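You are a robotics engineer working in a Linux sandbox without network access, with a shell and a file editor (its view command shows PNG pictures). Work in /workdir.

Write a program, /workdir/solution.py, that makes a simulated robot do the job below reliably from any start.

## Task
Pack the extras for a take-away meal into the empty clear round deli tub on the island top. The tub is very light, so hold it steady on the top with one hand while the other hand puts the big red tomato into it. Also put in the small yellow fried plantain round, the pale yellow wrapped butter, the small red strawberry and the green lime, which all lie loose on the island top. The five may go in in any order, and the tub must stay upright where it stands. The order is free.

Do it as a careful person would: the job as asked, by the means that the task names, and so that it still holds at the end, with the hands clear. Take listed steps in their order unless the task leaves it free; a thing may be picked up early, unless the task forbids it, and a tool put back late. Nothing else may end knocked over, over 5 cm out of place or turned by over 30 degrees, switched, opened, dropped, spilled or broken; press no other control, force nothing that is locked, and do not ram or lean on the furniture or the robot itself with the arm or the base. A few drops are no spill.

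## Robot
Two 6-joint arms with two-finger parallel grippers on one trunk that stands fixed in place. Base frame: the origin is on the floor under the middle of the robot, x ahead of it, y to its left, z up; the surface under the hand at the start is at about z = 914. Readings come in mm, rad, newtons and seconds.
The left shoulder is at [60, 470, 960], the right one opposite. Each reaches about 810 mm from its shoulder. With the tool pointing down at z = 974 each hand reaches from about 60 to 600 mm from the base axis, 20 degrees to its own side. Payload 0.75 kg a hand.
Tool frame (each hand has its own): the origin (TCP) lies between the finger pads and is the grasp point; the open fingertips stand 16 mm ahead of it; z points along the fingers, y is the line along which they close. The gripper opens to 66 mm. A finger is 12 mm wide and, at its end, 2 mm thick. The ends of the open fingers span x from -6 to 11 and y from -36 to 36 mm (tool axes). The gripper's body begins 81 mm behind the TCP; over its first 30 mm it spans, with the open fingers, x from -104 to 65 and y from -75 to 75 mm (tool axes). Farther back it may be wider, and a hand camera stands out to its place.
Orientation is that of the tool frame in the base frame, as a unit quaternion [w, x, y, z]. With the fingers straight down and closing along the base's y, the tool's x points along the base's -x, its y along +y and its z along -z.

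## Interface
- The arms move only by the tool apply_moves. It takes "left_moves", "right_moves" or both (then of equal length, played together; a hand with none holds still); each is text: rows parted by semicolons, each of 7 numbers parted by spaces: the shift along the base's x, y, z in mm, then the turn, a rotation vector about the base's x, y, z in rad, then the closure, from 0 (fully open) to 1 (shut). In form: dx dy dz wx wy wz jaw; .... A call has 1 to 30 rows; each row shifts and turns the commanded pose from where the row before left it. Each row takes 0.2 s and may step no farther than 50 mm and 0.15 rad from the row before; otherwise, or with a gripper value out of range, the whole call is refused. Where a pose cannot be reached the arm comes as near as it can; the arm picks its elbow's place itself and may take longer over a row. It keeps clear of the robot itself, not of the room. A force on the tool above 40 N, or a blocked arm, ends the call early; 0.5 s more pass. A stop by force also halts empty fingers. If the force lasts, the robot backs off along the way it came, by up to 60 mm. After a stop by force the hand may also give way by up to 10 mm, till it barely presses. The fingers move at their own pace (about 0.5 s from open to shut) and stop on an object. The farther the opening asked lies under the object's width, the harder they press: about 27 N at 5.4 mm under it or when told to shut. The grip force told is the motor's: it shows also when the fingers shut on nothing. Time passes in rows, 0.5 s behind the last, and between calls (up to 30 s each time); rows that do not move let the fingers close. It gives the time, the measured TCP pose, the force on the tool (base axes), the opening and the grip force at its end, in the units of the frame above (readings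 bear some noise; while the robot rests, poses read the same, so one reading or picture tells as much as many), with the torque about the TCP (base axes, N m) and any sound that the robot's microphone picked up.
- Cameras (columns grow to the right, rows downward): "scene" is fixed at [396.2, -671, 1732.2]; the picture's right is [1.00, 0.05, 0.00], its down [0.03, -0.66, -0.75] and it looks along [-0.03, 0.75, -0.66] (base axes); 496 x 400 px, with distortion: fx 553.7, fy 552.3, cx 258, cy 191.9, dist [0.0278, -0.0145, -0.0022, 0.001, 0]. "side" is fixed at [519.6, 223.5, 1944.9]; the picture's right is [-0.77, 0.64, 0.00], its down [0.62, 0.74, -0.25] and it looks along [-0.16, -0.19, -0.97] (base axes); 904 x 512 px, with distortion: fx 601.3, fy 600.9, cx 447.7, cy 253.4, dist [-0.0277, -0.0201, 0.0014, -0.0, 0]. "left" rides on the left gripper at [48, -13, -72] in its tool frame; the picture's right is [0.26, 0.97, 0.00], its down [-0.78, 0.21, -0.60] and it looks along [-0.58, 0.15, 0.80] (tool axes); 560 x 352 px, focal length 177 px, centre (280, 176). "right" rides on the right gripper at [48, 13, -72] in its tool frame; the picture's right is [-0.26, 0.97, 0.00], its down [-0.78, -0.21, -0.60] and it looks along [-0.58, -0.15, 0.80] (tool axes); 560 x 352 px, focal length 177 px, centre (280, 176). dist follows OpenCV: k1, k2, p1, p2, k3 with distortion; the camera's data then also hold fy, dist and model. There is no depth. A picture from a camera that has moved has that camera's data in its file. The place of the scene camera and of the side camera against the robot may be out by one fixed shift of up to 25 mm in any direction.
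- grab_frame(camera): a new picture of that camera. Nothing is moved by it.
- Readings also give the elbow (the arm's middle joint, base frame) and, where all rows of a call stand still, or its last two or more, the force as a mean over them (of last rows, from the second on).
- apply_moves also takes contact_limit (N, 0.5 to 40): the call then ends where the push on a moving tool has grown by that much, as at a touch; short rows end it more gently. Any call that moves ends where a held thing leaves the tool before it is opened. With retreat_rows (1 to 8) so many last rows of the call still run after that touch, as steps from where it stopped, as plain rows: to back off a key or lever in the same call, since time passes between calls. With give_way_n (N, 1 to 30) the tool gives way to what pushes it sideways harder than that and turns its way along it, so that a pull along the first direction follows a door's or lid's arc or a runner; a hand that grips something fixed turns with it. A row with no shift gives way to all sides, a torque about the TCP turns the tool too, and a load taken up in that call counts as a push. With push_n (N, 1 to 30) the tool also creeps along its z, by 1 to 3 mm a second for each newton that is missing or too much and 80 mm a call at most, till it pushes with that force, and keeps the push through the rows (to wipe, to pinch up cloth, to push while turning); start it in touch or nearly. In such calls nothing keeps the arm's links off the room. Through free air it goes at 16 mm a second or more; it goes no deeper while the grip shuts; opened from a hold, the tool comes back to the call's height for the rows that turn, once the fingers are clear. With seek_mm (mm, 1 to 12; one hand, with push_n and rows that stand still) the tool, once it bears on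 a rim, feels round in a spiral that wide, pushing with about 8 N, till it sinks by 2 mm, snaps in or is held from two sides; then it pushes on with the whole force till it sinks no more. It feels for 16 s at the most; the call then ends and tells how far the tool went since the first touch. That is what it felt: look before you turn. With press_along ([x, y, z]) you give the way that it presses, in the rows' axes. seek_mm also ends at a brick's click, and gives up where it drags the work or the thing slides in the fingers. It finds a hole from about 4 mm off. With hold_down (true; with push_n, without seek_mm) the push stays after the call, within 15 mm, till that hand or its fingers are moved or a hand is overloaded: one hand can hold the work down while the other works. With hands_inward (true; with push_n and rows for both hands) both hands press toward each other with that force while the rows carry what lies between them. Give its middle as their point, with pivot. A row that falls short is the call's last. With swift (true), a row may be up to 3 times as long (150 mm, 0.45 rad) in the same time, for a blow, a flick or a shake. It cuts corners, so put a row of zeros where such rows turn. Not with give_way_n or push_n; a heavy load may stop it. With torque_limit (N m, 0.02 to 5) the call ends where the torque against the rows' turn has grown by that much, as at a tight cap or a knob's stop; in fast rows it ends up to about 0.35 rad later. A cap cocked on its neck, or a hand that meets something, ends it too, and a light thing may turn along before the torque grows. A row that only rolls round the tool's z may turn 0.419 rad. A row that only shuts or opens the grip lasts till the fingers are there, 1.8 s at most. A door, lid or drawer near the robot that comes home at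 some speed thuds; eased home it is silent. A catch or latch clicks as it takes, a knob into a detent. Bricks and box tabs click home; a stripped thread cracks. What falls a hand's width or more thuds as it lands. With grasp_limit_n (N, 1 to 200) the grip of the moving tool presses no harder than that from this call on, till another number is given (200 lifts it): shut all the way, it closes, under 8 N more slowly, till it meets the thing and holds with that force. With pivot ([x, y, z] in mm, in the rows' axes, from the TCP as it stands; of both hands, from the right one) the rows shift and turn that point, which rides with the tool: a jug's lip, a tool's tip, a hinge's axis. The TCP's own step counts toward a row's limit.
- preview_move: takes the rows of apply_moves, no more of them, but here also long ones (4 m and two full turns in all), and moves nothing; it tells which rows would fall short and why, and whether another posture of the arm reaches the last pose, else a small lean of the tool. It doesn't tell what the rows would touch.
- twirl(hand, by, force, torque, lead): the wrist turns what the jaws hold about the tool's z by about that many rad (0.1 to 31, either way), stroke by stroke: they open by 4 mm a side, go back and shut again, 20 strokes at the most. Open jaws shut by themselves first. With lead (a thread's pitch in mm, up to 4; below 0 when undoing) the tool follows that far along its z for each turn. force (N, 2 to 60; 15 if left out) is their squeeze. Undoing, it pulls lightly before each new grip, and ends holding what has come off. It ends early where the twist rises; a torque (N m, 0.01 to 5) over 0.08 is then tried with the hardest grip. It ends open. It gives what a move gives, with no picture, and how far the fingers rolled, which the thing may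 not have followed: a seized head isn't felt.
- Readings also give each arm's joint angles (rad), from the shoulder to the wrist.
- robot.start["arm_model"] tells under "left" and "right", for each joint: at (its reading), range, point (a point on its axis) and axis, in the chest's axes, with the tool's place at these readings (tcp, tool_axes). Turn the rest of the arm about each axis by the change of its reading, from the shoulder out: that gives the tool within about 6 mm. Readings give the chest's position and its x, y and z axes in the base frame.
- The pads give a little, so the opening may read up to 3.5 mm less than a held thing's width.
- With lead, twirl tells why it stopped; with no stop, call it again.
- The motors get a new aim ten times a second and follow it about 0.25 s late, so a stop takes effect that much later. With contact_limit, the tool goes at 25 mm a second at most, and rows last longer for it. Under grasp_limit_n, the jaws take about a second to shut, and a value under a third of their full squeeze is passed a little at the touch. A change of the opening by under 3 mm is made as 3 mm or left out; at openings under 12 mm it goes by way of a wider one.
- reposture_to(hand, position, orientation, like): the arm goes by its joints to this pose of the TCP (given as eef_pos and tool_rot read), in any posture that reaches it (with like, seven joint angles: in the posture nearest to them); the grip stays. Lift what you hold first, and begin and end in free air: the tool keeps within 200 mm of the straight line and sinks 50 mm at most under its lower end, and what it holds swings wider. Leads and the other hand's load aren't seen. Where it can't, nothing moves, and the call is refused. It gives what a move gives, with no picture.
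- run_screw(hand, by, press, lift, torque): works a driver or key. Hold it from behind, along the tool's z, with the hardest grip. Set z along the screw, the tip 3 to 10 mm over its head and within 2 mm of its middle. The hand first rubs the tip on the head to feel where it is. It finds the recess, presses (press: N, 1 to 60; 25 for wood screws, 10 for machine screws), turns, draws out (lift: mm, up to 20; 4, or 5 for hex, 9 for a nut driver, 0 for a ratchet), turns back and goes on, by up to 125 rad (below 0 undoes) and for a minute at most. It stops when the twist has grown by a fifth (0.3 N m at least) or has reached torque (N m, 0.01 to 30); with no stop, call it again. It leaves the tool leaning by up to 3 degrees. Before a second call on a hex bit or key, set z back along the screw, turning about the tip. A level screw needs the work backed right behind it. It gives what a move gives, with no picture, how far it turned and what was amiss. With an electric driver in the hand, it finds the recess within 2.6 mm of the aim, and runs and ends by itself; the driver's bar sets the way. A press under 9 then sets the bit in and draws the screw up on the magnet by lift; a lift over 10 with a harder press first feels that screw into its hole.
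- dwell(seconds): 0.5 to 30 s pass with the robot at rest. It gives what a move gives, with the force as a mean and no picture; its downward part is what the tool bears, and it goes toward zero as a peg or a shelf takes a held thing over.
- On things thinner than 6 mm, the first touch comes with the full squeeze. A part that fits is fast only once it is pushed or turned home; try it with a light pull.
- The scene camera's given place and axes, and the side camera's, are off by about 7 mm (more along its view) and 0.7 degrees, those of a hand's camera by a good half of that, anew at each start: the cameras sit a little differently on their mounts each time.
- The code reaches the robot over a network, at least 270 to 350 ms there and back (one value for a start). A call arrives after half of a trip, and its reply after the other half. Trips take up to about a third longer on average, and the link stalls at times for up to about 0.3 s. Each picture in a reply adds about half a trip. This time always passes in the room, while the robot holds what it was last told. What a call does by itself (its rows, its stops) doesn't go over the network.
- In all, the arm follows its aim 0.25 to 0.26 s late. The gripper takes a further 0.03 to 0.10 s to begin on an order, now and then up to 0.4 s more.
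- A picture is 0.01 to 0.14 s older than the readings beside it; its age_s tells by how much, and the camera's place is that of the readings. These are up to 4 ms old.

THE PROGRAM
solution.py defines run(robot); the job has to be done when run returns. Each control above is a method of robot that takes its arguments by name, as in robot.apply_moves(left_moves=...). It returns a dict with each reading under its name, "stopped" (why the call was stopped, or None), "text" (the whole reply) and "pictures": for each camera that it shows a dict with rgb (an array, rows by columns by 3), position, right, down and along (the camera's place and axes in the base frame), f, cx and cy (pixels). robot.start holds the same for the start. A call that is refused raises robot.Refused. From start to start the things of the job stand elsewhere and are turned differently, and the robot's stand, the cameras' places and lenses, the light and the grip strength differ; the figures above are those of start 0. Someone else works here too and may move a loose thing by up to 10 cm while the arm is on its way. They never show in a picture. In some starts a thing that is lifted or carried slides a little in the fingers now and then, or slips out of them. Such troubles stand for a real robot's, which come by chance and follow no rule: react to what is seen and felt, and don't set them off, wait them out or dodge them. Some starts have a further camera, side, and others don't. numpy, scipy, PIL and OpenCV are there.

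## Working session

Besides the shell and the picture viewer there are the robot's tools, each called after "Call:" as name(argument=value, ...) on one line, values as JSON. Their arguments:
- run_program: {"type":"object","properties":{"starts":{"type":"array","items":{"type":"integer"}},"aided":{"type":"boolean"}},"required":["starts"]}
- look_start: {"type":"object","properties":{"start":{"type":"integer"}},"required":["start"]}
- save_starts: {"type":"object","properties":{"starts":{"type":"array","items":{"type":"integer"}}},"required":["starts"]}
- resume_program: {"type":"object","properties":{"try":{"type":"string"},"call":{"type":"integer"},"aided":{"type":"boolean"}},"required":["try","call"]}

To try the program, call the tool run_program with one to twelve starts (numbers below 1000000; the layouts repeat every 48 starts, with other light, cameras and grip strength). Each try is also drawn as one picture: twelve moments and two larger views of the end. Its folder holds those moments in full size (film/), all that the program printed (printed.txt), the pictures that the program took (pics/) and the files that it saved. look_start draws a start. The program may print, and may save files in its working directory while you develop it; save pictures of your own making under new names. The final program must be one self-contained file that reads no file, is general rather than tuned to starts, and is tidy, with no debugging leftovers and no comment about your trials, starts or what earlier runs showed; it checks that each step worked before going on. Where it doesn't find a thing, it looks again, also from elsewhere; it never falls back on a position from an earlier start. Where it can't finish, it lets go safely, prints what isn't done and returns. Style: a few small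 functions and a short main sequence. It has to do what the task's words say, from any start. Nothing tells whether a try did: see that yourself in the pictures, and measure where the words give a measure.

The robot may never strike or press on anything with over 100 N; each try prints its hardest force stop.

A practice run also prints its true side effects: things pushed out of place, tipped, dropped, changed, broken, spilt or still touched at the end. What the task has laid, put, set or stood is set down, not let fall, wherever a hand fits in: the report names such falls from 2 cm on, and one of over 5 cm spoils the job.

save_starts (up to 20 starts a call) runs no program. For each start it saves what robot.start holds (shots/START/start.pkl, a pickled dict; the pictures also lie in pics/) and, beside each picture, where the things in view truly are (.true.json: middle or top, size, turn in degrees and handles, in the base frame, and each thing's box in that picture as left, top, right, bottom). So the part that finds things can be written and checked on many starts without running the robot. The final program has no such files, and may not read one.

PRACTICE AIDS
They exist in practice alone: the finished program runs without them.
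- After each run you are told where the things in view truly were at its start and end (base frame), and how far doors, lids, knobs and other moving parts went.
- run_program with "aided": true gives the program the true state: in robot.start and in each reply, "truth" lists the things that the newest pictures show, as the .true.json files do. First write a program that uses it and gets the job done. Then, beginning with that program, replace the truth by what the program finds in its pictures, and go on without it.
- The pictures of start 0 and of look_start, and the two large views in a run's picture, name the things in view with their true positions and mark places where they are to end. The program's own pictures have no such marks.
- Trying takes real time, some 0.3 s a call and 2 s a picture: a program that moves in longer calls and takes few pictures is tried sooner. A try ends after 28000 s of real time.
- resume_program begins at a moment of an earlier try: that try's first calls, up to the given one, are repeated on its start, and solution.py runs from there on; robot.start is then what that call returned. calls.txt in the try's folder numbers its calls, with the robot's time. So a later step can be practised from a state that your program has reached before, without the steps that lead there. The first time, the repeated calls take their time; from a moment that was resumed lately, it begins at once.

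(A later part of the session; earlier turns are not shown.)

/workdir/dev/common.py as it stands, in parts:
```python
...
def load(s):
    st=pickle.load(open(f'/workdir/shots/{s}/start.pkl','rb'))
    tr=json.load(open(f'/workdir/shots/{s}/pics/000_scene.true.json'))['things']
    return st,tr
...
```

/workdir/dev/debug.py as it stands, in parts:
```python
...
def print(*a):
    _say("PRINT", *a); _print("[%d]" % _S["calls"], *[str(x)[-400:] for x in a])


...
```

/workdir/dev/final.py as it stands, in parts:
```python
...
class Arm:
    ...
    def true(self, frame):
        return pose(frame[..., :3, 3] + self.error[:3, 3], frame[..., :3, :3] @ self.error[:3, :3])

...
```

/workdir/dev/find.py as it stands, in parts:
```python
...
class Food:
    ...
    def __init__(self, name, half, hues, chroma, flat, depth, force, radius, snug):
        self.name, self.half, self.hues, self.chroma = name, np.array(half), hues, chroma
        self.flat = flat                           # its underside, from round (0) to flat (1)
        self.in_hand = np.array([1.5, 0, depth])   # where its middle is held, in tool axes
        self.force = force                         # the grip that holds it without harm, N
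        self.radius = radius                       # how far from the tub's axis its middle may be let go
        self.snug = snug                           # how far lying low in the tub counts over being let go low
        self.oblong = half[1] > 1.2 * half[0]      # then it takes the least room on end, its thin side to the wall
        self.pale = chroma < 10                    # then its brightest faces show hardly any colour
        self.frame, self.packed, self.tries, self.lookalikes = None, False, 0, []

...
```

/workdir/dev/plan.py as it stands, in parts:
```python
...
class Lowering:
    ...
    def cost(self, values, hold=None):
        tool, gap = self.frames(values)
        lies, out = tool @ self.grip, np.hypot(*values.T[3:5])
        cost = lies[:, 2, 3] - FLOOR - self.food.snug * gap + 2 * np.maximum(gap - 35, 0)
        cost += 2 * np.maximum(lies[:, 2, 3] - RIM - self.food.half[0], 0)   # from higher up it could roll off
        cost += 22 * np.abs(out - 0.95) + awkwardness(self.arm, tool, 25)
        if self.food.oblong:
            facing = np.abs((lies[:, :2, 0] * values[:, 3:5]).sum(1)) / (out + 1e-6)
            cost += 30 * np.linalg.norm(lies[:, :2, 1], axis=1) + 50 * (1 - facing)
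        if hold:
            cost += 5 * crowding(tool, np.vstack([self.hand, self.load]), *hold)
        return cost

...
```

```bash
cd /workdir; sed -n 800,1178p solution.py
```

```text
def plan_press(arm, point, heights):
    """A pose with the nearly shut fingertips at a point, clear of all that is around it."""
    points, heights = hand_points(12), widened(heights, 3)

    def frames(values):
        axes = tool_axes(values)
        return pose(point - 16 * axes[..., 2], axes)

    return frames(search(lambda values: awkwardness(arm, frames(values), 45)
                         + 2 * np.maximum(sunk(frames(values), points, heights), 0), [-0.3, -1, -2], [1, 1, 2])[0])


def plan_look(arm, point):
    """A pose from which the hand's camera looks down on a point as steeply as the arm allows."""
    sight = np.array([-50, 0, 170])

    def frames(values):
        axes = tool_axes(values)
        return pose(point - axes @ (arm.mount[:3, 3] + sight), axes)

    return frames(search(lambda values: awkwardness(arm, frames(values), 20) + 0.15 * (tool_axes(values) @ sight)[:, 2],
                         [-0.3, -1, -2], [1, 1, 2])[0])


def plan_handover(arm, partner, heights, bare):
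    """A pose that sets the held food down as it lay before, on free top where the other hand reaches it."""
    axes = arm.load.frame[:3, :3] @ arm.grip[:3, :3].T
    room = cv2.distanceTransform(np.uint8((bare > 0) & (heights <= TOP)), cv2.DIST_L2, 5)
    points, load, heights = hand_points(66), skin(arm.load, arm.grip), np.maximum(widened(heights, 10), TOP)

    def frames(values):
        tool = pose(np.c_[values[:, :2], 0 * values[:, 0]], turn(values[:, 2:] * UP) @ axes)
        return raised(tool, TOP + 2 - placed(tool, load)[..., 2].min(1))

    def cost(values):
        tool = frames(values)
        return (awkwardness(arm, tool, 25) + 5 * np.maximum(sunk(tool, points, heights), 0)
                + 0.5 * np.maximum(70 - room[tuple(np.int32(values[:, :2] - [MAP_X, MAP_Y]).T)], 0)
                + 0.15 * np.maximum(np.linalg.norm(values[:, :2] - partner.shoulder[:2], axis=1) - 560, 0))

    return frames(search(cost, [280, -250, -1.5], [600, 250, 1.5])[0][None])[0]


# ---------------------------------------------------------------- the job

class Job:
    """What is known of the top, and the steps of packing."""

    def __init__(self, robot):
        self.robot = robot
        self.arms = [Arm(robot, "left"), Arm(robot, "right")]
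        self.foods = menu()
        self.tub = self.top = self.scene_pose = None
        self.holder = None   # the arm that is at the tub to steady it

    def other(self, arm):
        return self.arms[arm is self.arms[0]]

    def heights(self, without=None):
        """The relief of the tub and of the foods that are not in a hand."""
        loads = [without] + [arm.load for arm in self.arms]
        return relief(self.tub, [food for food in self.foods if food.frame is not None and food not in loads])

    # looking

    def scene(self):
        view = View(self.robot.grab_frame(camera="scene")["pictures"]["scene"])
        view.pose = view.pose if self.scene_pose is None else self.scene_pose
        return view

    def look(self, arm):
        """Take a picture with a hand's camera, and learn from it where the hand is."""
        view = arm.snap()
        guess = view.pose
        for pitch in (0.0, 0.06, -0.06):   # a camera that looks along the top is placed only from a close guess
            view.pose = guess @ pose(np.zeros(3), turn([pitch, 0, 0]))
            if self.top.place(view, 50):
                arm.trust(view)
                break
            view.pose = guess
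        return view

    def tour(self, top, shift):
        """Pictures from above the top by both hands, each with its matches and its place as read."""
        shots = []
        for arm in self.arms:
            for x, y, z, lean in TOUR:
                axes = tool_axes([lean, -0.1 * arm.outward, -0.2 * arm.outward])
                arm.move(pose([x + shift, (y - shift) * arm.outward, z], axes))
                view = arm.snap()
                matches = top.place(view)
                if matches:
                    arm.trust(view)
                    shots.append((view, matches, (arm.read @ arm.mount)[:3, 3]))
            self.park(arm)
        if len(shots) < 2:
            raise Setback("the cameras do not show the island top")
        return zip(*shots)

    def survey(self, shift):
        """Map the top, from places shifted by so many mm, and find the tub and the foods."""
        scene, rough, first = self.scene(), TopMap(), self.top is None
        rough.add(scene)
        views, matches, places = self.tour(rough, shift)
        adjust(scene, views, matches, places)
        self.scene_pose, self.top, views = scene.pose, TopMap(), [scene, *views]
        for view in views:
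            self.top.add(view)
        self.top.bare = rough.bare
        for arm in self.arms:
            arm.error[:3, 3] = 0
        self.find_tub(views, 130)
        for food in self.foods:
            if (not food.packed or food.strayed(views, self.tub)) and food.find(views, self.tub) and first:
                food.note_lookalikes(views, self.tub)

    def find_tub(self, views, far=25):
        """Find the tub no farther than this from where it was; gives how far it has moved."""
        evidence = sum(tub_evidence(view, self.top) for view in views)
        if self.tub is None:
            evidence *= cv2.blur(np.float32(self.top.bare), (121, 121))
        else:
            x, y = np.ogrid[MAP_X:MAP_X + MAP_ROWS, MAP_Y:MAP_Y + MAP_COLS]
            away = np.hypot(x - self.tub[0], y - self.tub[1])
            if evidence[away < 115].max() > evidence[away < far].max() + 2.5:
                raise Setback("the tub is not where it was")
            evidence = evidence - np.interp(away, [0, 4, 12, far, far + 5], [0, 1, 3, 3, 50]) * np.sqrt(len(views))
        found = np.unravel_index(evidence.argmax(), evidence.shape) + np.array([MAP_X, MAP_Y], float)
        shift, self.tub = found - (found if self.tub is None else self.tub), found
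        for food in self.foods:
            if food.packed:
                food.frame[:2, 3] += shift
        return np.linalg.norm(shift)

    def follow(self, food, views):
        """Find a loose food again; gives how far it has moved."""
        before = food.frame
        if not food.find(views, self.tub) or food.packed:
            raise Setback(f"the {food.name} is not where it was")
        return apart(food.frame, before)

    # moving

    def clear(self, arm, frames):
        """The height of the TCP from which the open hand and its load clear all things at these poses."""
        points = np.vstack([hand_points(66)] + ([skin(arm.load, arm.grip) + [0, 0, 15]] if arm.load else []))
        return (frames[..., 2, 3] + sunk(frames, points, np.maximum(widened(self.heights(), 15), TALLEST))).max() + 12

    def travel(self, arm, target):
        """Go clear of all things to this pose, or to above it."""
        level = self.clear(arm, np.array([arm.pose, *arm.path(target, 15)]))
        arm.rise(level - arm.pose[2, 3])
        arm.move(raised(target, max(level - target[2, 3], 0)))

    def park(self, arm):
        place = pose([290, 420 * arm.outward, 1130], tool_axes([0.3, 0, 0]))
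        if np.linalg.norm(arm.pose[:3, 3] - place[:3, 3]) > 25:
            arm.rise(1080 - arm.pose[2, 3])
            arm.move(place, 45)

    def let_go(self, arm, gap=6):
        """Open a little, rise and open fully. Fingers that jam against the tub's wall first go higher."""
        width = min(arm.width + gap, 66)
        for _ in range(3):
            arm.open_to(width)
            if arm.width > width - 1.5:
                break
            arm.open_to(0)
            arm.rise(8, pace=4, fine=True)
        in_empty_tub = over_tub(arm.pose, self.tub) and not any(food.packed for food in self.foods)
        if in_empty_tub or arm.width < width - 0.4:
            arm.open_to(arm.width - 3)   # fingers that touch the wall from within would lift the light tub
        if arm.load:
            arm.load.frame, arm.load = arm.pose @ arm.grip, None
        arm.rise(25, pace=10, fine=True)
        arm.rise(self.clear(arm, arm.pose) - arm.pose[2, 3])
        arm.open_to(66)

    # steps

    def pick(self, arm, food):
        """Come above a loose food, look where it lies now, grip it and lift it."""
        self.park(self.other(arm))
        for _ in range(4):
            grasp, cost = plan_grasp(arm, food, self.heights(food))
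            if cost > HOPELESS:
                raise Setback(f"the {food.name} is out of reach")
            self.travel(arm, raised(grasp, 60))
            if self.follow(food, [self.look(arm), self.scene()]) < 12:
                break
        else:
            raise Setback(f"the {food.name} does not lie still")
        grasp, _ = plan_grasp(arm, food, self.heights(food), grasp)
        arm.hover(grasp, max(food.half[2] + 15 - food.in_hand[2], 25))
        if food.agreement(food.frame, [arm.snap()]) < 0.45:
            raise Setback(f"the {food.name} is not between the fingers")
        if arm.lower(grasp) > 2 + 4 * food.tries:
            raise Setback(f"the fingers do not get round the {food.name}")
        arm.force = food.force
        arm.open_to(0)
        if food.oblong:
            self.feel_for_belly(arm, food, grasp)
        arm.load, arm.grip = food, np.linalg.inv(arm.pose) @ food.frame
        arm.grip[1, 3] = 0
        self.check_grip(arm)
        arm.rise(25, pace=12, fine=True)
        self.check_grip(arm)

    @staticmethod
    def feel_for_belly(arm, food, grasp):
        """A food that tapers is safely held only at its thickest: grip anew along it while the grip is too narrow."""
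        ahead, step = food.frame[:3, 1] * np.sign(food.frame[:3, 1] @ grasp[:3, 2]), -9
        for _ in range(2):
            before = arm.width
            if 0.6 < before / (2 * food.half[0]) < 0.92:
                grasp = pose(grasp[:3, 3] + step * ahead, grasp[:3, :3])
                arm.open_to(62)
                arm.lower(grasp)
                arm.open_to(0)
                step = -6 if arm.width > before else 17

    @staticmethod
    def holds(arm):
        return arm.load is not None and 0.6 < arm.width / (2 * arm.load.half[0]) < 1.35

    def check_grip(self, arm):
        if not self.holds(arm):
            raise Setback(f"the {arm.load.name} is not in the hand")

    def set_down(self, arm):
        """Set the held food down on free top between the arms."""
        place = plan_handover(arm, self.other(arm), self.heights(), self.top.bare)
        self.travel(arm, place)
        self.look(arm)
        self.check_grip(arm)
        arm.hover(place)
        arm.lower(place)
        self.let_go(arm)

    def lowering(self, arm, food):
        """The ways of lowering a food with this hand, as it is held or as it would be."""
        grip = arm.grip if arm.load else pose(food.in_hand, tool_axes([0.8 * food.oblong, 0, np.pi / 2]))
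        return Lowering(arm, food, grip, self.tub, self.heights(food))

    def hold_tub(self, holder, arm):
        """Take hold of the tub, out of the other hand's way; gives the hold, or None if it is out of reach."""
        aside = np.r_[self.tub + [-80, 230 * arm.outward], 1000]
        self.travel(arm, pose(aside, tool_axes([0.15, -0.15 * arm.outward, 0])))
        self.check_grip(arm)
        for _ in range(3):
            before, (hold, width), cost = self.tub, *plan_hold(holder, self.lowering(arm, arm.load))
            if cost > HOPELESS + 150:
                print("Not done: the other hand does not reach the tub to steady it.")
                return None
            self.holder = holder
            holder.open_to(max(width, 30))
            self.travel(holder, raised(hold, 45))
            if self.find_tub([self.look(holder), self.scene()]) < 10:
                break
        hold[:2, 3] += self.tub - before
        holder.hover(hold)
        if width < 66:
            holder.lower(hold)
            holder.force = 5
            holder.open_to(0)
        else:
            holder.lower(raised(hold, 5))
            holder.send([np.zeros(6)] * 10, push_n=2, press_along=[0, 0, -1], hold_down=True)
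        if abs(holder.pose[2, 3] - hold[2, 3]) > 14 or width < 66 and not 1.5 < holder.width < 12:
            raise Setback("the fingers missed the tub")
        return holder.pose, width

    def release_tub(self):
        if self.holder:
            self.park(self.other(self.holder))
            self.let_go(self.holder, 18)
            self.holder = None

    def put_in(self, arm, hold=None):
        """Lower the held food into the tub, clear of the hand that holds the tub if one does, and let go."""
        food = arm.load
        for _ in range(3):
            release, _, _ = self.lowering(arm, food).best(hold)
            self.travel(arm, release)
            view = self.look(arm)
            if hold or self.find_tub([view, self.scene()]) < 10:
                break
        self.check_grip(arm)
        release, gap, _ = self.lowering(arm, food).best(hold, release)
        arm.hover(release)
        arm.lower(release)
        self.check_grip(arm)
        self.let_go(arm)
        food.frame, food.packed = raised(food.frame, -gap), True

    def check_packed(self, arm, food):
        """Look into the tub: the food has to be there, and what lies on top may have shifted."""
        self.travel(arm, plan_look(arm, np.r_[self.tub, RIM]))
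        views = [self.look(arm), self.scene()]
        self.find_tub(views)
        for upper in self.foods:
            if upper is not food and upper.packed and upper.frame[2, 3] > RIM - 22:
                upper.find(views, self.tub)
        if not (food.find(views, self.tub) and food.packed):
            raise Setback(f"the {food.name} is not seen in the tub")

    def tuck_in(self, arm, food):
        """Press a food that is wedged above the rim gently down, so that its neighbours make room."""
        depth = food.frame[2, 3] - RIM + 12
        press = plan_press(arm, food.frame[:3, 3] + (food.half.mean() - depth) * UP, self.heights(food))
        self.travel(arm, press)
        self.look(arm)
        arm.open_to(12)
        arm.hover(press, depth + 15)
        arm.lower(press, 8)
        self.let_go(arm, 0)
        self.check_packed(arm, food)

    def pack(self, food):
        """Put one food in, with the hand that gets it lowest; the other hand brings it over if need be."""
        food.tries += 1
        if food.frame is None:
            raise Setback(f"the {food.name} is not in sight")
        costs = {arm: plan_grasp(arm, food, self.heights(food))[1] for arm in self.arms}
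        reaches = {arm: costs[arm] < min(costs.values()) + 8 for arm in self.arms}
        arm = min(self.arms, key=lambda arm: self.lowering(arm, food).best()[2] + 8 * (not reaches[arm]))
        partner = self.other(arm)
        if not reaches[arm]:
            self.pick(partner, food)
            self.set_down(partner)
        self.pick(arm, food)
        hold = self.hold_tub(partner, arm) if food.name == "tomato" else None
        self.put_in(arm, hold)
        self.release_tub()
        self.check_packed(partner if hold else arm, food)
        if food.frame[2, 3] > RIM - 2 and not food.oblong:
            self.tuck_in(arm, food)

    def free_hands(self):
        """Let go of the tub, set down what is held, and bring both hands clear."""
        for arm in self.arms:
            if self.holds(arm):
                arm.rise(self.clear(arm, arm.pose) - arm.pose[2, 3])
            elif arm is not self.holder and (arm.jaw or arm.pose[2, 3] < 1080):
                self.let_go(arm, 6 if arm.width > 12 else 20)
        self.release_tub()
        for arm in sorted(self.arms, key=self.holds):
            if arm.load:
                self.set_down(arm)
            self.park(arm)

    def waiting(self):
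        """The foods that are still to be packed; one that gives trouble waits for the others."""
        foods = [food for food in self.foods if not food.packed and food.tries < 6]
        return sorted(foods, key=lambda food: food.tries // 3)


def attempt(step, *arguments):
    """Whether the step worked."""
    try:
        step(*arguments)
        return True
    except Setback as setback:
        print("Setback:", setback)
        return False


def run(robot):
    job = Job(robot)
    for shift in [0, 20, -20, 40] * 4:
        if attempt(job.survey, shift):
            if not job.waiting():
                break
            all(attempt(job.pack, food) for food in job.waiting())
        any(attempt(job.free_hands) for _ in range(3))
    for food in job.foods:
        if not food.packed:
            print(f"Not done: the {food.name} is not in the tub.")
```

```bash
cd /workdir; ls runs | tail -50 | tr '\n' ' '; echo; ls shots | sort -n | tr '\n' ' '; echo; cat dev/build.sh; echo ----; cat dev/debug.py; echo ----; cat dev/e7.py; echo ----; cat dev/e20.py
```

```text
037_start148 037_start152 037_start164 037_start180 037_start189 037_start192 037_start200 037_start212 037_start214 037_start260 038_start277 038_start285 038_start290 038_start292 038_start296 038_start308 038_start310 038_start315 038_start324 038_start333 038_start336 038_start356 039_start17746 039_start193689 039_start216196 039_start268244 039_start286549 039_start414799 039_start438542 039_start45297 039_start709550 039_start859299 039_start933275 039_start969116 040_start193689 040_start216196 040_start310 040_start414799 041_start170762 041_start374495 041_start435763 041_start447783 041_start572307 041_start629897 041_start657312 041_start668643 041_start791253 041_start882471 041_start917865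 041_start962057 
0 1 2 3 4 5 6 7 8 9 10 11 12 13 14 15 16 17 18 19 20 21 22 23 24 25 26 27 28 29 30 31 32 33 34 35 36 37 38 39 40 41 42 43 44 45 46 47 48 49 50 51 52 53 54 55 56 57 58 59 500 501 502 503 504 505 506 507 508 509 510 511 512 513 514 515 516 517 518 519 
#!/bin/sh
cd /workdir/dev
cat core.py find.py plan.py job.py > final.py
if [ "$1" = final ]; then cp final.py ../solution.py; else cat final.py debug.py $1 > ../solution.py; fi
python3 -m py_compile ../solution.py && wc -l final.py; rm -rf ../__pycache__
----


# ================================================================ development only
import pickle as _pickle, time as _time, traceback as _tb, functools as _ft
np.set_printoptions(precision=1, suppress=True, linewidth=220)
_CALLS = []
_T, _LOG, _S = {}, [], dict(calls=0, t=0, job=None)


class _Robot:
    def __init__(s, robot):
        s._r = robot; s.start = robot.start; s.Refused = robot.Refused; s._note(robot.start)

    def _note(s, reply):
        for t in reply.get("truth") or []:
            for key in ("deli tub", "tomato", "strawberry", "butter", "lime", "plantain"):
                if key in t["name"]: _T[key] = t
        _S["t"] = reply.get("time_s", _S["t"])

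    def __getattr__(s, name):
        def call(**k):
            _S["calls"] += 1
            reply = getattr(s._r, name)(**k); s._note(reply)
            _CALLS.append((name, k, {a: b for a, b in reply.items() if a not in ("pictures", "truth")}, dict(_T)))
            if name == "grab_frame" and k["camera"] != "scene" and _S["job"]:
                arm = [a for a in _S["job"].arms if a.side == k["camera"]][0]
                _S["creep"] = np.array(reply["pictures"][arm.side]["position"]) - (arm.read @ _S.setdefault("m" + arm.side, _S["m0"][arm.side]))[:3, 3]
            if reply.get("stopped"): _say("STOPPED", reply["stopped"][:150], *[(reply[s + "_eef_pos"], reply[s + "_contact_force"]) for s in ("left", "right") if s + "_moves" in k])
            for line in reply.get("text", "").split("\n"):
                if any(w in line.lower() for w in ("short", "sound", "thud", "heard", "itself")): _say("TEXT", line[:200])
            return reply
        return call


_OUT = open("log.txt", "w")
_print = print


def _say(*a): _print("[%3d %3.0fs]" % (_S["calls"], _S["t"]), *a, flush=True, file=_OUT)


def print(*a):
    _say("PRINT", *a); _print("[%d]" % _S["calls"], *[str(x)[-400:] for x in a])


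def _state(job):
    tub = np.array(_T["deli tub"]["centre"][:2]) if _T else None
    if job.tub is None: return
    out = "tub %s" % job.tub + ("" if tub is None else " err %s tilt %s" % (job.tub - tub, _T["deli tub"]["tilt"]))
    for f in job.foods:
        if f.frame is None: out += " | %s None" % f.name[:4]; continue
        out += " | %s " % f.name[:4]
        if f.packed: out += "IN%s" % np.round(f.frame[:3, 3] - [*job.tub, TOP])
        if f.name in _T:
            c = np.array(_T[f.name]["centre"])
            out += ("true%s" % (c - [*tub, TOP])) if f.packed else "e%s" % np.round(f.frame[:3, 3] - c)
        elif not f.packed: out += "%s" % np.round(f.frame[:3, 3])
    _say(out)


def _wrap(cls, name, before=None, after=None):
    plain = getattr(cls, name)

    @_ft.wraps(plain)
    def call(*a, **k):
        if before: before(*a, **k)
        result = plain(*a, **k)
        if after: after(result, *a, **k)
        return result
    setattr(cls, name, call)


def _names(a): return [getattr(x, "side", None) or getattr(x, "name", "") for x in a]


def _keep(view, tag):
    job = _S["job"]
    _LOG.append(dict(tag=tag, call=_S["calls"], rgb=cv2.imencode(".png", view.rgb)[1], lens=view.lens, view=view, truth=dict(_T),
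                     hands=[(a.pose, a.width, a.load and a.load.name, a.grip, a.mount) for a in job.arms] if job else None,
                     foods={f.name: (None if f.frame is None else f.frame.copy(), f.packed) for f in job.foods} if job else None,
                     tub=job and job.tub))


def _settle():
    for entry in _LOG:
        if "view" in entry: entry["pose"] = entry.pop("view").pose


_wrap(Job, "__init__", after=lambda r, job, robot: _S.update(job=job, m0={a.side: np.linalg.inv(a.read) @ View(robot.start["pictures"][a.side]).pose for a in job.arms}))
for _n in ("pack", "pick", "set_down", "hold_tub", "put_in", "check_packed", "free_hands", "tuck_in"):
    if hasattr(Job, _n): _wrap(Job, _n, before=lambda job, *a, n=_n, **k: (_settle(), _say("==" if n in ("pack", "free_hands") else "--", n, *_names(a))))
for _n in ("survey", "check_packed"):
    _wrap(Job, _n, after=lambda r, job, *a: _state(job))
_wrap(Job, "scene", after=lambda v, job: _keep(v, "scene"))
_wrap(Arm, "snap", after=lambda v, arm: _keep(v, arm.side))
_wrap(Job, "survey", before=lambda job, s: _say("== survey"),
      after=lambda r, job, s: _S.setdefault("top", (np.float16(job.top.grey), np.float16(job.top.weight), job.top.bare, job.scene_pose)))
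_wrap(TopMap, "place", after=lambda r, top, view, *a: None if r else _say("NOT PLACED"))
_wrap(Arm, "trust", before=lambda arm, view: _S.update(e=arm.error),
      after=lambda r, arm, view: _say("   look", arm.side, "jump", arm.error[:3, 3] - _S["e"][:3, 3], np.degrees(turn_of(_S["e"][:3, :3].T @ arm.error[:3, :3]))))
_wrap(Arm, "lower", after=lambda r, arm, target, *a: _say("   lowered", arm.side, target[:3, 3] - [*_S["job"].tub, TOP], "ang", np.degrees(tool_angles(target[:3, :3])).round(), "err", arm.pose[:3, 3] - target[:3, 3], np.degrees(turn_of(arm.pose[:3, :3] @ target[:3, :3].T)), "F %.0f" % np.linalg.norm(_CALLS[-1][2][arm.side + "_contact_force"]),
      *(["load", (arm.pose @ arm.grip)[:3, 3] - [*_S["job"].tub, TOP], "true", np.array(_T[arm.load.name]["centre"]) - [*_T["deli tub"]["centre"][:2], TOP] if _T else ""] if arm.load else [])))
_wrap(Arm, "open_to", after=lambda r, arm, w: w < 66 and _say("   jaw", arm.side, "%.1f" % w, "->", arm.width, _CALLS[-1][2][arm.side + "_grasp_force"]))
_wrap(Job, "follow", after=lambda r, job, f, views: _say("   follow", f.name, "moved %.1f agree %.2f" % (r, f.agreement(f.frame, views)), f.frame[:3, 3] - (_T[f.name]["centre"] if _T else 0)))
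_wrap(Job, "find_tub", after=lambda r, job, views, *a: _say("   tub moved %.1f" % r, job.tub - (_T["deli tub"]["centre"][:2] if _T else 0), "tilt", _T and (_T["deli tub"]["tilt"], _T["deli tub"]["yaw"], _T["deli tub"]["centre"]),
      ["%.1f/%.1f" % (e[tuple(np.int32(job.tub - [MAP_X, MAP_Y]))], e.max()) for e in _S.pop("ev")]))
_plain_evidence = tub_evidence


def tub_evidence(*a):
    e = _plain_evidence(*a); _S.setdefault("ev", []).append(e); return e


_plain_run = run


def run(robot):
    t0 = _time.time()
    try:
        _plain_run(_Robot(robot))
    except Exception:
        print(_tb.format_exc())
    _settle()
    _say("end; cpu %.0f real %.0f" % (_time.process_time(), _time.time() - t0))
    _pickle.dump((_LOG, _S.get("top")), open("log.pkl", "wb"))
    _pickle.dump((robot.start, _CALLS), open("calls.pkl", "wb"))

_wrap(Arm, "move", after=lambda r, arm, t, pace=30, fine=False: pace <= 20 and _say("     moved err", arm.pose[:3, 3] - t[:3, 3], "slack", arm.slack))
_wrap(Food, "agreement", after=lambda r, f, frame, views: len(views) == 1 and _say("   between %.2f" % r))

_wrap(Arm, "move", after=lambda r, arm, t, pace=30, fine=False: pace == 7 and not arm.load and arm.width < 20 and _T and _say("     PRESS tip %.0f" % (placed(arm.pose, np.array([[0, 0, 16.]]))[0, 2] - TOP), "F", np.array(_CALLS[-1][2][arm.side + "_contact_force"])))
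----
# releases in the tub: asked - reached; end states
import pickle,sys,glob,re,numpy as np
np.set_printoptions(precision=0,suppress=True,linewidth=220)
J={}; E=[]
for run in sorted(sum([glob.glob('/workdir/runs/'+a+'*') for a in sys.argv[1:]],[]),key=lambda r:(r.split('_')[0],int(r.split('start')[1]))):
    start,C=pickle.load(open(run+'/calls.pkl','rb'))
    L=open(run+'/log.txt').read().split('\n')
    food=None
    for k,l in enumerate(L):
        if '== pack' in l: food=l.split()[-1]
        if '-- put_in' in l:
            for m in L[k+1:]:
                g=re.search(r'jaw \w+ ([\d.]+) -> ([\d.]+)',m)
                if g: J.setdefault(food,[]).append(round(float(g[1])-float(g[2]),1)); break
                if '--' in m or '==' in m: break
    T=C[-1][3]; tub=np.array([*T['deli tub']['centre'][:2],914])
    out=run.split('/')[-1].replace('start','')
    zs=[]
    for f in ('strawberry','tomato','butter','lime','plantain'):
        p=np.array(T[f]['centre'])-tub; zs.append(p[2])
        out+=' | %s r%2.0f b%4.0f z%2.0f'%(f[0],np.hypot(*p[:2]),np.degrees(np.arctan2(p[1],p[0])),p[2])+(' t%3d'%T[f]['tilt'] if f[0] in 'bp' else '')
    E.append((max(zs),out,zs))
for f in J: print(f,sorted(J[f]))
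for z,o,_ in sorted(E)[::-1][:22]: print(o)
Z=np.array([e[2] for e in E]); print(len(Z),'mean',Z.mean(0),'sd',Z.std(0)); print('max',np.sort(Z.max(1)))
----
exec(open('lg.py').read())
import re
R=[]
for d in sorted(sum([glob.glob('/workdir/runs/'+a+'*') for a in sys.argv[1:]],[])):
    try: log,_=pickle.load(open(d+'/log.pkl','rb')); start,C=pickle.load(open(d+'/calls.pkl','rb'))
    except Exception: continue
    if not C[-1][3]: continue
    L=open(d+'/log.txt').read().split('\n'); num=lambda l:int(re.match(r'\[ *(\d+)',l).group(1))
    es=[e for e in log if e['hands'] and any(h[2]=='butter' for h in e['hands'])]
    if not es or not es[-1]['foods']['tomato'][1]: continue
    e=es[-1]; h=[h for h in e['hands'] if h[2]][0]
    low=[l for l in L if 'lowered' in l and num(l)>e['call']][0]; v=[np.array(x.split(),float) for x in re.findall(r'\[([-\d. ]+)\]',low)]
    ax=turn(np.radians(v[3]))@tool_axes(np.radians(v[1]))@h[3][:3,:3]; u=np.r_[v[4][:2]/np.hypot(*v[4][:2]),0]; t=np.cross(UP,u); t*=np.sign(t@ax[:,2]); lg=ax[:,1]*np.sign(ax[2,1])
    n=[num(l) for l in L if 'check_packed' in l and num(l)>e['call']][0]+4
    def P(n,f):
        T=C[min(n,len(C)-1)][3]; return np.array(T[f]['centre'])-[*T['deli tub']['centre'][:2],914]
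    b=P(n,'butter'); mx=max(P(9999,k)[2] for k in('butter','lime','plantain'))
    R.append([np.degrees(np.arcsin(lg@u)),np.degrees(np.arcsin(lg@t)),e['truth']['butter']['tilt'],np.degrees(np.arccos(abs(ax[:,0]@u))),np.hypot(*v[4][:2]),v[4][2],np.hypot(*v[1][:2]),np.hypot(*b[:2]),b[2],C[n][3]['butter']['tilt'],mx,int(d.split('start')[1])%48])
R=np.array(R); np.set_printoptions(precision=0); print('out side truetilt face r z lean > r z tilt | max layout'); print(R[np.argsort(R[:,0])]); np.set_printoptions(precision=2); print(np.corrcoef(R.T)[[7,10]])
```

```bash
cd /workdir; cat > dev/q1.py <<'EOF'
import json, glob, pickle, numpy as np
rows=[]
for n in range(48):
    fs=glob.glob(f'/workdir/shots/{n}/pics/*scene*.true.json')+glob.glob(f'/workdir/shots/{n}/*scene*.true.json')
    if not fs: continue
    t=json.load(open(fs[0]))
    if n==27: print(json.dumps(t)[:2500])
EOF
python3 dev/q1.py; ls shots/27 shots/27/pics
```

```text
{"time_s": 0.0, "things": [{"name": "empty deli tub", "centre": [586.0, 263.0, 953.0], "size": [112.0, 112.0, 78.0], "yaw": 162.0, "tilt": 0, "foot_top_z": [914.0, 992.0], "box": [404, 167, 456, 219]}, {"name": "tomato", "centre": [397.0, 259.0, 938.0], "size": [60.0, 58.0, 51.0], "yaw": -159.0, "tilt": 7, "foot_top_z": [908.0, 968.0], "box": [347, 157, 370, 181]}, {"name": "fried plantain round", "centre": [512.0, 77.0, 928.0], "size": [38.0, 38.0, 28.0], "yaw": -119.0, "tilt": 0, "foot_top_z": [914.0, 942.0], "box": [347, 218, 365, 237]}, {"name": "wrapped butter", "centre": [489.0, -8.0, 945.0], "size": [75.0, 50.0, 62.0], "yaw": -125.0, "tilt": 0, "foot_top_z": [914.0, 976.0], "box": [308, 223, 343, 253]}, {"name": "hulled strawberry", "centre": [629.0, -195.0, 927.0], "size": [27.0, 27.0, 27.0], "yaw": 87.0, "tilt": 0, "foot_top_z": [914.0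, 941.0], "box": [320, 326, 335, 341]}, {"name": "lime", "centre": [397.0, -201.0, 933.0], "size": [45.0, 53.0, 45.0], "yaw": 78.0, "tilt": 40, "foot_top_z": [895.0, 971.0], "box": [223, 258, 244, 280]}, {"name": "lid", "centre": [648.0, -475.0, 1032.0], "size": [106.0, 106.0, 10.0], "yaw": 180.0, "tilt": 0, "foot_top_z": [1027.0, 1037.0], "box": [195, 390, 250, 401]}, {"name": "yogurt tub", "centre": [648.0, -475.0, 974.0], "size": [98.0, 98.0, 119.0], "yaw": 180.0, "tilt": 0, "foot_top_z": [914.0, 1033.0]}, {"name": "empty blue sachet", "centre": [560.0, -665.0, 925.0], "size": [85.0, 70.0, 22.0], "yaw": -150.0, "tilt": 0, "foot_top_z": [914.0, 936.0]}, {"name": "folded salmon slice", "centre": [511.0, -798.0, 979.0], "size": [53.0, 48.0, 20.0], "yaw": 163.0, "tilt": 38, "foot_top_z": [952.0, 1006.0]}, {"name": "lid", "centre": [733.0, -393.0, 1113.0], "size": [37.0, 37.0, 16.0], "yaw": -170.0, "tilt": 0, "foot_top_z": [1105.0, 1121.0], "box": [300, 377, 332, 402]}, {"name": "folded salmon slice", "centre": [522.0, -802.0, 956.0], "size": [53.0, 48.0, 20.0], "yaw": 127.0, "tilt": 30, "foot_top_z": [933.0, 979.0]}]}
shots/27:
pics
start.pkl

shots/27/pics:
000_left.json
000_left.png
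000_left.true.json
000_right.json
000_right.png
000_right.true.json
000_scene.json
000_scene.png
000_scene.true.json
000_side.json
000_side.png
000_side.true.json
```

```bash
cd /workdir/dev; python3 e7.py 036 037 038 2>&1 | tail -30; python3 e20.py 036 037 038 2>&1 | tail -50; grep -n "LEAN\|LW" mj7.py | head
```

```text
strawberry [-0.2, -0.1, -0.1, -0.1, -0.1, 0.0, 0.0, 0.0, 0.0, 0.0, 0.0, 0.0, 0.0, 0.0, 0.0, 0.0, 0.0, 0.1, 0.1, 0.1, 0.1, 0.1, 0.3, 0.4]
tomato [-0.3, -0.2, -0.1, 0.0, 0.0, 0.0, 0.0, 0.1, 0.1, 0.2, 0.2, 0.2, 0.2, 0.3, 0.3, 0.3, 0.3, 0.4, 0.4, 0.7, 0.8, 0.8, 2.1, 3.8]
butter [-0.3, -0.2, -0.1, -0.1, -0.1, -0.1, -0.1, -0.1, -0.1, 0.0, 0.0, 0.0, 0.0, 0.0, 0.0, 0.0, 0.0, 0.0, 0.0, 0.1, 0.1, 0.3]
lime [-0.6, -0.2, -0.2, -0.2, -0.1, -0.1, -0.1, -0.1, -0.1, -0.1, 0.0, 0.0, 0.0, 0.0, 0.0, 0.0, 0.0, 0.0, 0.0, 0.0, 0.2, 0.3, 0.5, 0.8]
plantain [-0.2, -0.2, -0.1, -0.1, -0.1, -0.1, 0.0, 0.0, 0.0, 0.0, 0.0, 0.0, 0.0, 0.0, 0.0, 0.0, 0.0, 0.0, 0.1, 0.1, 0.2, 0.2, 0.3, 0.4]
037_164 | s r27 b   8 z19 | t r13 b 153 z28 | b r24 b -62 z63 t 85 | l r27 b 117 z69 | p r42 b  25 z95 t 69
038_308 | s r24 b-118 z15 | t r14 b  39 z28 | b r19 b-174 z71 t 80 | l r27 b  24 z72 | p r34 b -30 z91 t 54
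037_212 | s r28 b -60 z17 | t r12 b 110 z28 | b r26 b-111 z74 t 87 | l r27 b  75 z72 | p r36 b  13 z89 t133
038_277 | s r28 b -39 z17 | t r13 b 138 z29 | b r24 b-120 z72 t 88 | l r27 b  57 z76 | p r31 b 138 z87 t 62
037_214 | s r29 b-136 z17 | t r16 b  76 z29 | b r21 b-109 z64 t116 | l r34 b  37 z84 | p r34 b 135 z87 t 59
037_180 | s r30 b -76 z17 | t r13 b 108 z29 | b r21 b -61 z71 t108 | l r32 b 156 z85 | p r34 b  60 z87 t 54
038_324 | s r29 b -61 z17 | t r13 b 117 z28 | b r22 b -77 z65 t117 | l r31 b 121 z78 | p r34 b  27 z86 t 51
038_290 | s r27 b  -8 z17 | t r17 b 123 z28 | b r22 b -58 z60 t108 | l r30 b  78 z67 | p r32 b 167 z86 t 57
038_310 | s r34 b -17 z23 | t r23 b-160 z85 | b r 8 b 173 z31 t103 | l r30 b -26 z57 | p r27 b  75 z55 t 51
037_146 | s r33 b  -3 z19 | t r11 b 170 z28 | b r25 b -43 z66 t 81 | l r24 b-178 z73 | p r29 b  90 z82 t 76
038_336 | s r30 b  14 z19 | t r14 b-129 z28 | b r21 b 131 z81 t 59 | l r24 b -24 z65 | p r31 b-122 z70 t 91
038_292 | s r29 b -27 z17 | t r14 b 141 z28 | b r25 b -61 z67 t 82 | l r30 b 157 z69 | p r34 b  80 z81 t 50
037_192 | s r27 b  39 z17 | t r15 b-106 z28 | b r19 b  72 z81 t 64 | l r28 b-163 z70 | p r30 b -57 z63 t 19
037_141 | s r29 b -34 z17 | t r13 b 153 z28 | b r20 b  18 z74 t 52 | l r28 b 170 z75 | p r34 b-107 z81 t 53
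038_315 | s r30 b  24 z17 | t r15 b-152 z28 | b r21 b  37 z79 t 64 | l r27 b 160 z69 | p r32 b -97 z73 t 74
038_285 | s r27 b -59 z17 | t r13 b  94 z28 | b r24 b 178 z79 t101 | l r27 b -33 z56 | p r30 b  50 z70 t 42
037_152 | s r28 b -55 z19 | t r16 b  86 z28 | b r25 b-157 z62 t150 | l r26 b -18 z63 | p r28 b  58 z79 t 57
038_296 | s r29 b -63 z18 | t r15 b 152 z28 | b r25 b -67 z67 t 76 | l r31 b 155 z70 | p r32 b  66 z78 t 56
037_260 | s r26 b -92 z15 | t r12 b  90 z28 | b r25 b -78 z78 t115 | l r28 b 170 z67 | p r28 b  67 z63 t 27
037_189 | s r28 b -26 z17 | t r11 b 112 z28 | b r21 b   8 z77 t 50 | l r26 b-149 z69 | p r27 b 124 z74 t 75
038_333 | s r29 b -25 z17 | t r10 b 151 z28 | b r18 b  -6 z76 t 64 | l r27 b-163 z73 | p r31 b 105 z65 t 11
037_148 | s r29 b -27 z17 | t r13 b 129 z28 | b r23 b -72 z68 t 88 | l r30 b 102 z72 | p r31 b-165 z63 t 15
34 mean [16. 29. 55. 55. 58.] sd [ 2. 10. 23. 24. 30.]
max [24. 24. 24. 24. 24. 24. 24. 24. 31. 31. 70. 71. 72. 76. 77. 78. 78. 79. 79. 79. 81. 81. 81. 81. 82. 85. 86. 86. 87. 87. 87. 89. 91. 95.]
out side truetilt face r z lean > r z tilt | max layout
[[-11. -21.  70.  17.  25.  96.  58.  19.  80.  55.  81.   0.]
 [ -2.   1.  89.  17.  25.  87.  48.  18.  74.  61.  76.  45.]
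 [ -1.   2.  92.  17.  26.  84.  45.  23.  65.  86.  82.   2.]
 [ -1.  -1.  90.  17.  27.  88.  50.  22.  81.  88.  79.  45.]
 [ -1.  -0.  91.   9.  25.  94.  43.  19.  82.  60.  79.  27.]
 [ -0.  -0.  89.  13.  24.  93.  48.  18.  74.  60.  77.  45.]
 [ -0.   1.  90.  19.  27.  74.  49.  18.  66.  75.  78.   8.]
 [ -0.  -2.  91.  17.  27.  82.  51.  25.  68.  86.  81.   4.]
 [ -0.   1.  95.  11.  27.  89.  57.  24.  54. 133.  71.  20.]
 [  0.  -0.  91.  16.  28.  79.  50.  23.  66.  92.  72.   4.]
 [  0.  21. 111.  15.  26.  80.  65.  21.  66. 117.  86.  36.]
 [  0.  -1.  93.  16.  27.  88.  62.  22.  72.  96.  87.  37.]
 [  0.   4.  52.  15.  26.  94.  47.  19.  74.  89.  91.  20.]
 [  0.  -1.  87.  14.  27.  88.  70.  21.  81.  60.  81.   0.]
 [  0.  -0.  87.  18.  28.  83.  47.  22.  65. 115.  87.  22.]
 [  1.   0.  87.  14.  26.  93.  48.  19.  74.  53.  81.  45.]
 [  1.   0.  87.  12.  28.  84.  48.  27.  83.  93.  70.   8.]
 [  1.   2.  93.  17.  26.  85.  59.  25.  71.  88.  89.  20.]
 [  2.  15. 102.  14.  25.  90.  59.  24.  78. 112.  78.  20.]
 [  3.   7.  97.  13.  26.  80.  60.  25.  65.  86.  95.  20.]
 [  6.  18. 116.  15.  29.  78.  65.  21.  70. 105.  87.  36.]
 [ 10.  18. 144.  15.  28. 104.  50.  25.  61. 149.  79.   8.]]
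[[ 0.44  0.27  0.4  -0.08  0.44 -0.11  0.11  1.   -0.3   0.63 -0.06 -0.4 ]
 [ 0.15  0.22 -0.08  0.26 -0.11 -0.13  0.33 -0.06 -0.09  0.01  1.    0.14]]
32:HUG={}; LEVEL={}; TUCKS=1; LEAN=None; LW=30
37:    if k=='B' and LEAN is not None:
39:        c=LW*np.linalg.norm(lg-LEAN[0]*u-LEAN[1]*t,axis=1)-30*np.linalg.norm(lg,axis=1)
71:    ORDER,HUG,LEVEL,TUCKS='LP',{},{},1; exec('LEAN=None;LW=30;'+spec,globals()); TAG='s%s_%s_'%(LEAN,LW); o=[]
```

```bash
cd /workdir/dev; python3 - <<'EOF'
s=open('plan.py').read()
old='''            facing = np.abs((lies[:, :2, 0] * values[:, 3:5]).sum(1)) / (out + 1e-6)
            cost += 30 * np.linalg.norm(lies[:, :2, 1], axis=1) + 50 * (1 - facing)
'''
new='''            outward, lean = values[:, 3:5] / (out[:, None] + 1e-6), lies[:, :2, 1] * np.sign(lies[:, 2:3, 1])
            facing = np.abs((lies[:, :2, 0] * outward).sum(1))
            cost += 45 * np.linalg.norm(lean - 0.35 * outward, axis=1) + 50 * (1 - facing)
'''
assert old in s
open('plan.py','w').write(s.replace(old,new))
s=open('find.py').read()
old="# then it takes the least room on end, its thin side to the wall"
new="# then it takes the least room on end, leaning its flank on the wall"
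assert old in s
open('find.py','w').write(s.replace(old,new))
EOF
./build.sh; sed -n 28,75p mj7.py
```

```text
1179 final.py
        arms,foods,tub=setup(s)
        for a in arms: a.robot=None
        return arms,foods,tub,grips(s)
    return cached('lay%d'%s,make)
HUG={}; LEVEL={}; TUCKS=1; LEAN=None; LW=30
def extra(low,v,byk,k):
    c=0
    if k in HUG:
        b=byk['B'].frame[:2,3]-low.tub; c=HUG[k]*np.arccos(np.clip(v[:,3:5]@b/np.hypot(*b)/(np.hypot(*v.T[3:5])+1e-9),-1,1))
    if k=='B' and LEAN is not None:
        ax=tool_axes(v[:,:3])@low.grip[:3,:3]; lg=ax[:,:2,1]*np.sign(ax[:,2:,1]); u=v[:,3:5]/(np.hypot(*v.T[3:5])[:,None]+1e-9); t=u[:,::-1]*[-1,1]; t=t*np.sign((t*ax[:,:2,2]).sum(1))[:,None]
        c=LW*np.linalg.norm(lg-LEAN[0]*u-LEAN[1]*t,axis=1)-30*np.linalg.norm(lg,axis=1)
    if k in LEVEL: c=c+LEVEL[k]*np.arccos(np.clip((tool_axes(v[:,:3])@low.grip[:3,2])[:,2],-1,1))
    return c
def one(w,k,lay,rng):
    arms,foods,tub,G=lay; byk={KEY[f.name]:f for f in foods}; f=byk[k]
    for kk in w.names:
        c,R=w.get(kk); sd=dict(B=2.5,T=3,S=4).get(kk,1.5)
        byk[kk].frame=pose(c+rng.normal(size=3)*sd+[*tub,TOP],turn(rng.normal(size=3)*.17)@R)@np.linalg.inv(OFF(byk[kk]))
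    H=relief(tub,[byk[kk] for kk in w.names]); plans=[]
    for j,a in enumerate(arms):
        if (k,j) in G:
            low=Lowering(a,f,G[k,j][0],tub,H); v,c=search(lambda v:low.cost(v)+extra(low,v,byk,k),low.LOW,low.HIGH); plans.append((c+8*(not G[k,j][1]),j,low.frames(v[None])[0][0]@low.grip))
    c0,r0=body(f,min(plans)[2],tub); c0=c0+np.r_[rng.normal(size=2)*2.5,rng.normal()*1.5]; r0=turn(rng.normal(size=3)*(.12 if k=='B' else .1))@r0
    if k=='B' and rng.integers(2): r0=r0@turn(UP*np.pi)
    w.carry(k,np.r_[c0[:2],max(w.rest(k,r0,c0[:2],w.tops())[0]+1,c0[2]+3)],r0,c0[2]); w.run()
    for i in range(TUCKS):
        c=w.get(k)[0]
        if k in 'LP' and c[2]>76+6*i and np.hypot(*c[:2])<47: w.poke(k,rng,6)
    return c0[2]
def base(n,mu,tag='b'):
    def first():
        w=World(M[mu]); rng=np.random.default_rng(n); lay=layout(n%48)
        for k in 'ST': one(w,k,lay,rng)
        return w.d.qpos.copy()
    def make():
        w=World(M[mu]); w.d.qpos[:]=cached('st%d'%n,first); w.names=list('ST'); one(w,'B',layout(n%48),np.random.default_rng(n+500))
        return w.d.qpos.copy()
    w=World(M[mu]); w.d.qpos[:]=cached('%s%d_%s'%(tag,n,mu),make); w.names=list('STB'); return w
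MJ['SH']['B']=MJ['SH']['B']*[.96,.98,.96]
M={mu:MJ['build'](mu) for mu in(.6,.8,1.)}
def test(spec,ns):
    global ORDER,HUG,LEVEL,TUCKS,TAG
    ORDER,HUG,LEVEL,TUCKS='LP',{},{},1; exec('LEAN=None;LW=30;'+spec,globals()); TAG='s%s_%s_'%(LEAN,LW); o=[]
    for n in ns:
        w=base(n,(.6,.8,1.)[n//48%3],TAG); rng=np.random.default_rng(n+1000); lay=layout(n%48); t=w.tub; e0=MJ['ends'](w)
        if e0[:3,0].max()>120: continue
        for k in ORDER: one(w,k,lay,rng)
```

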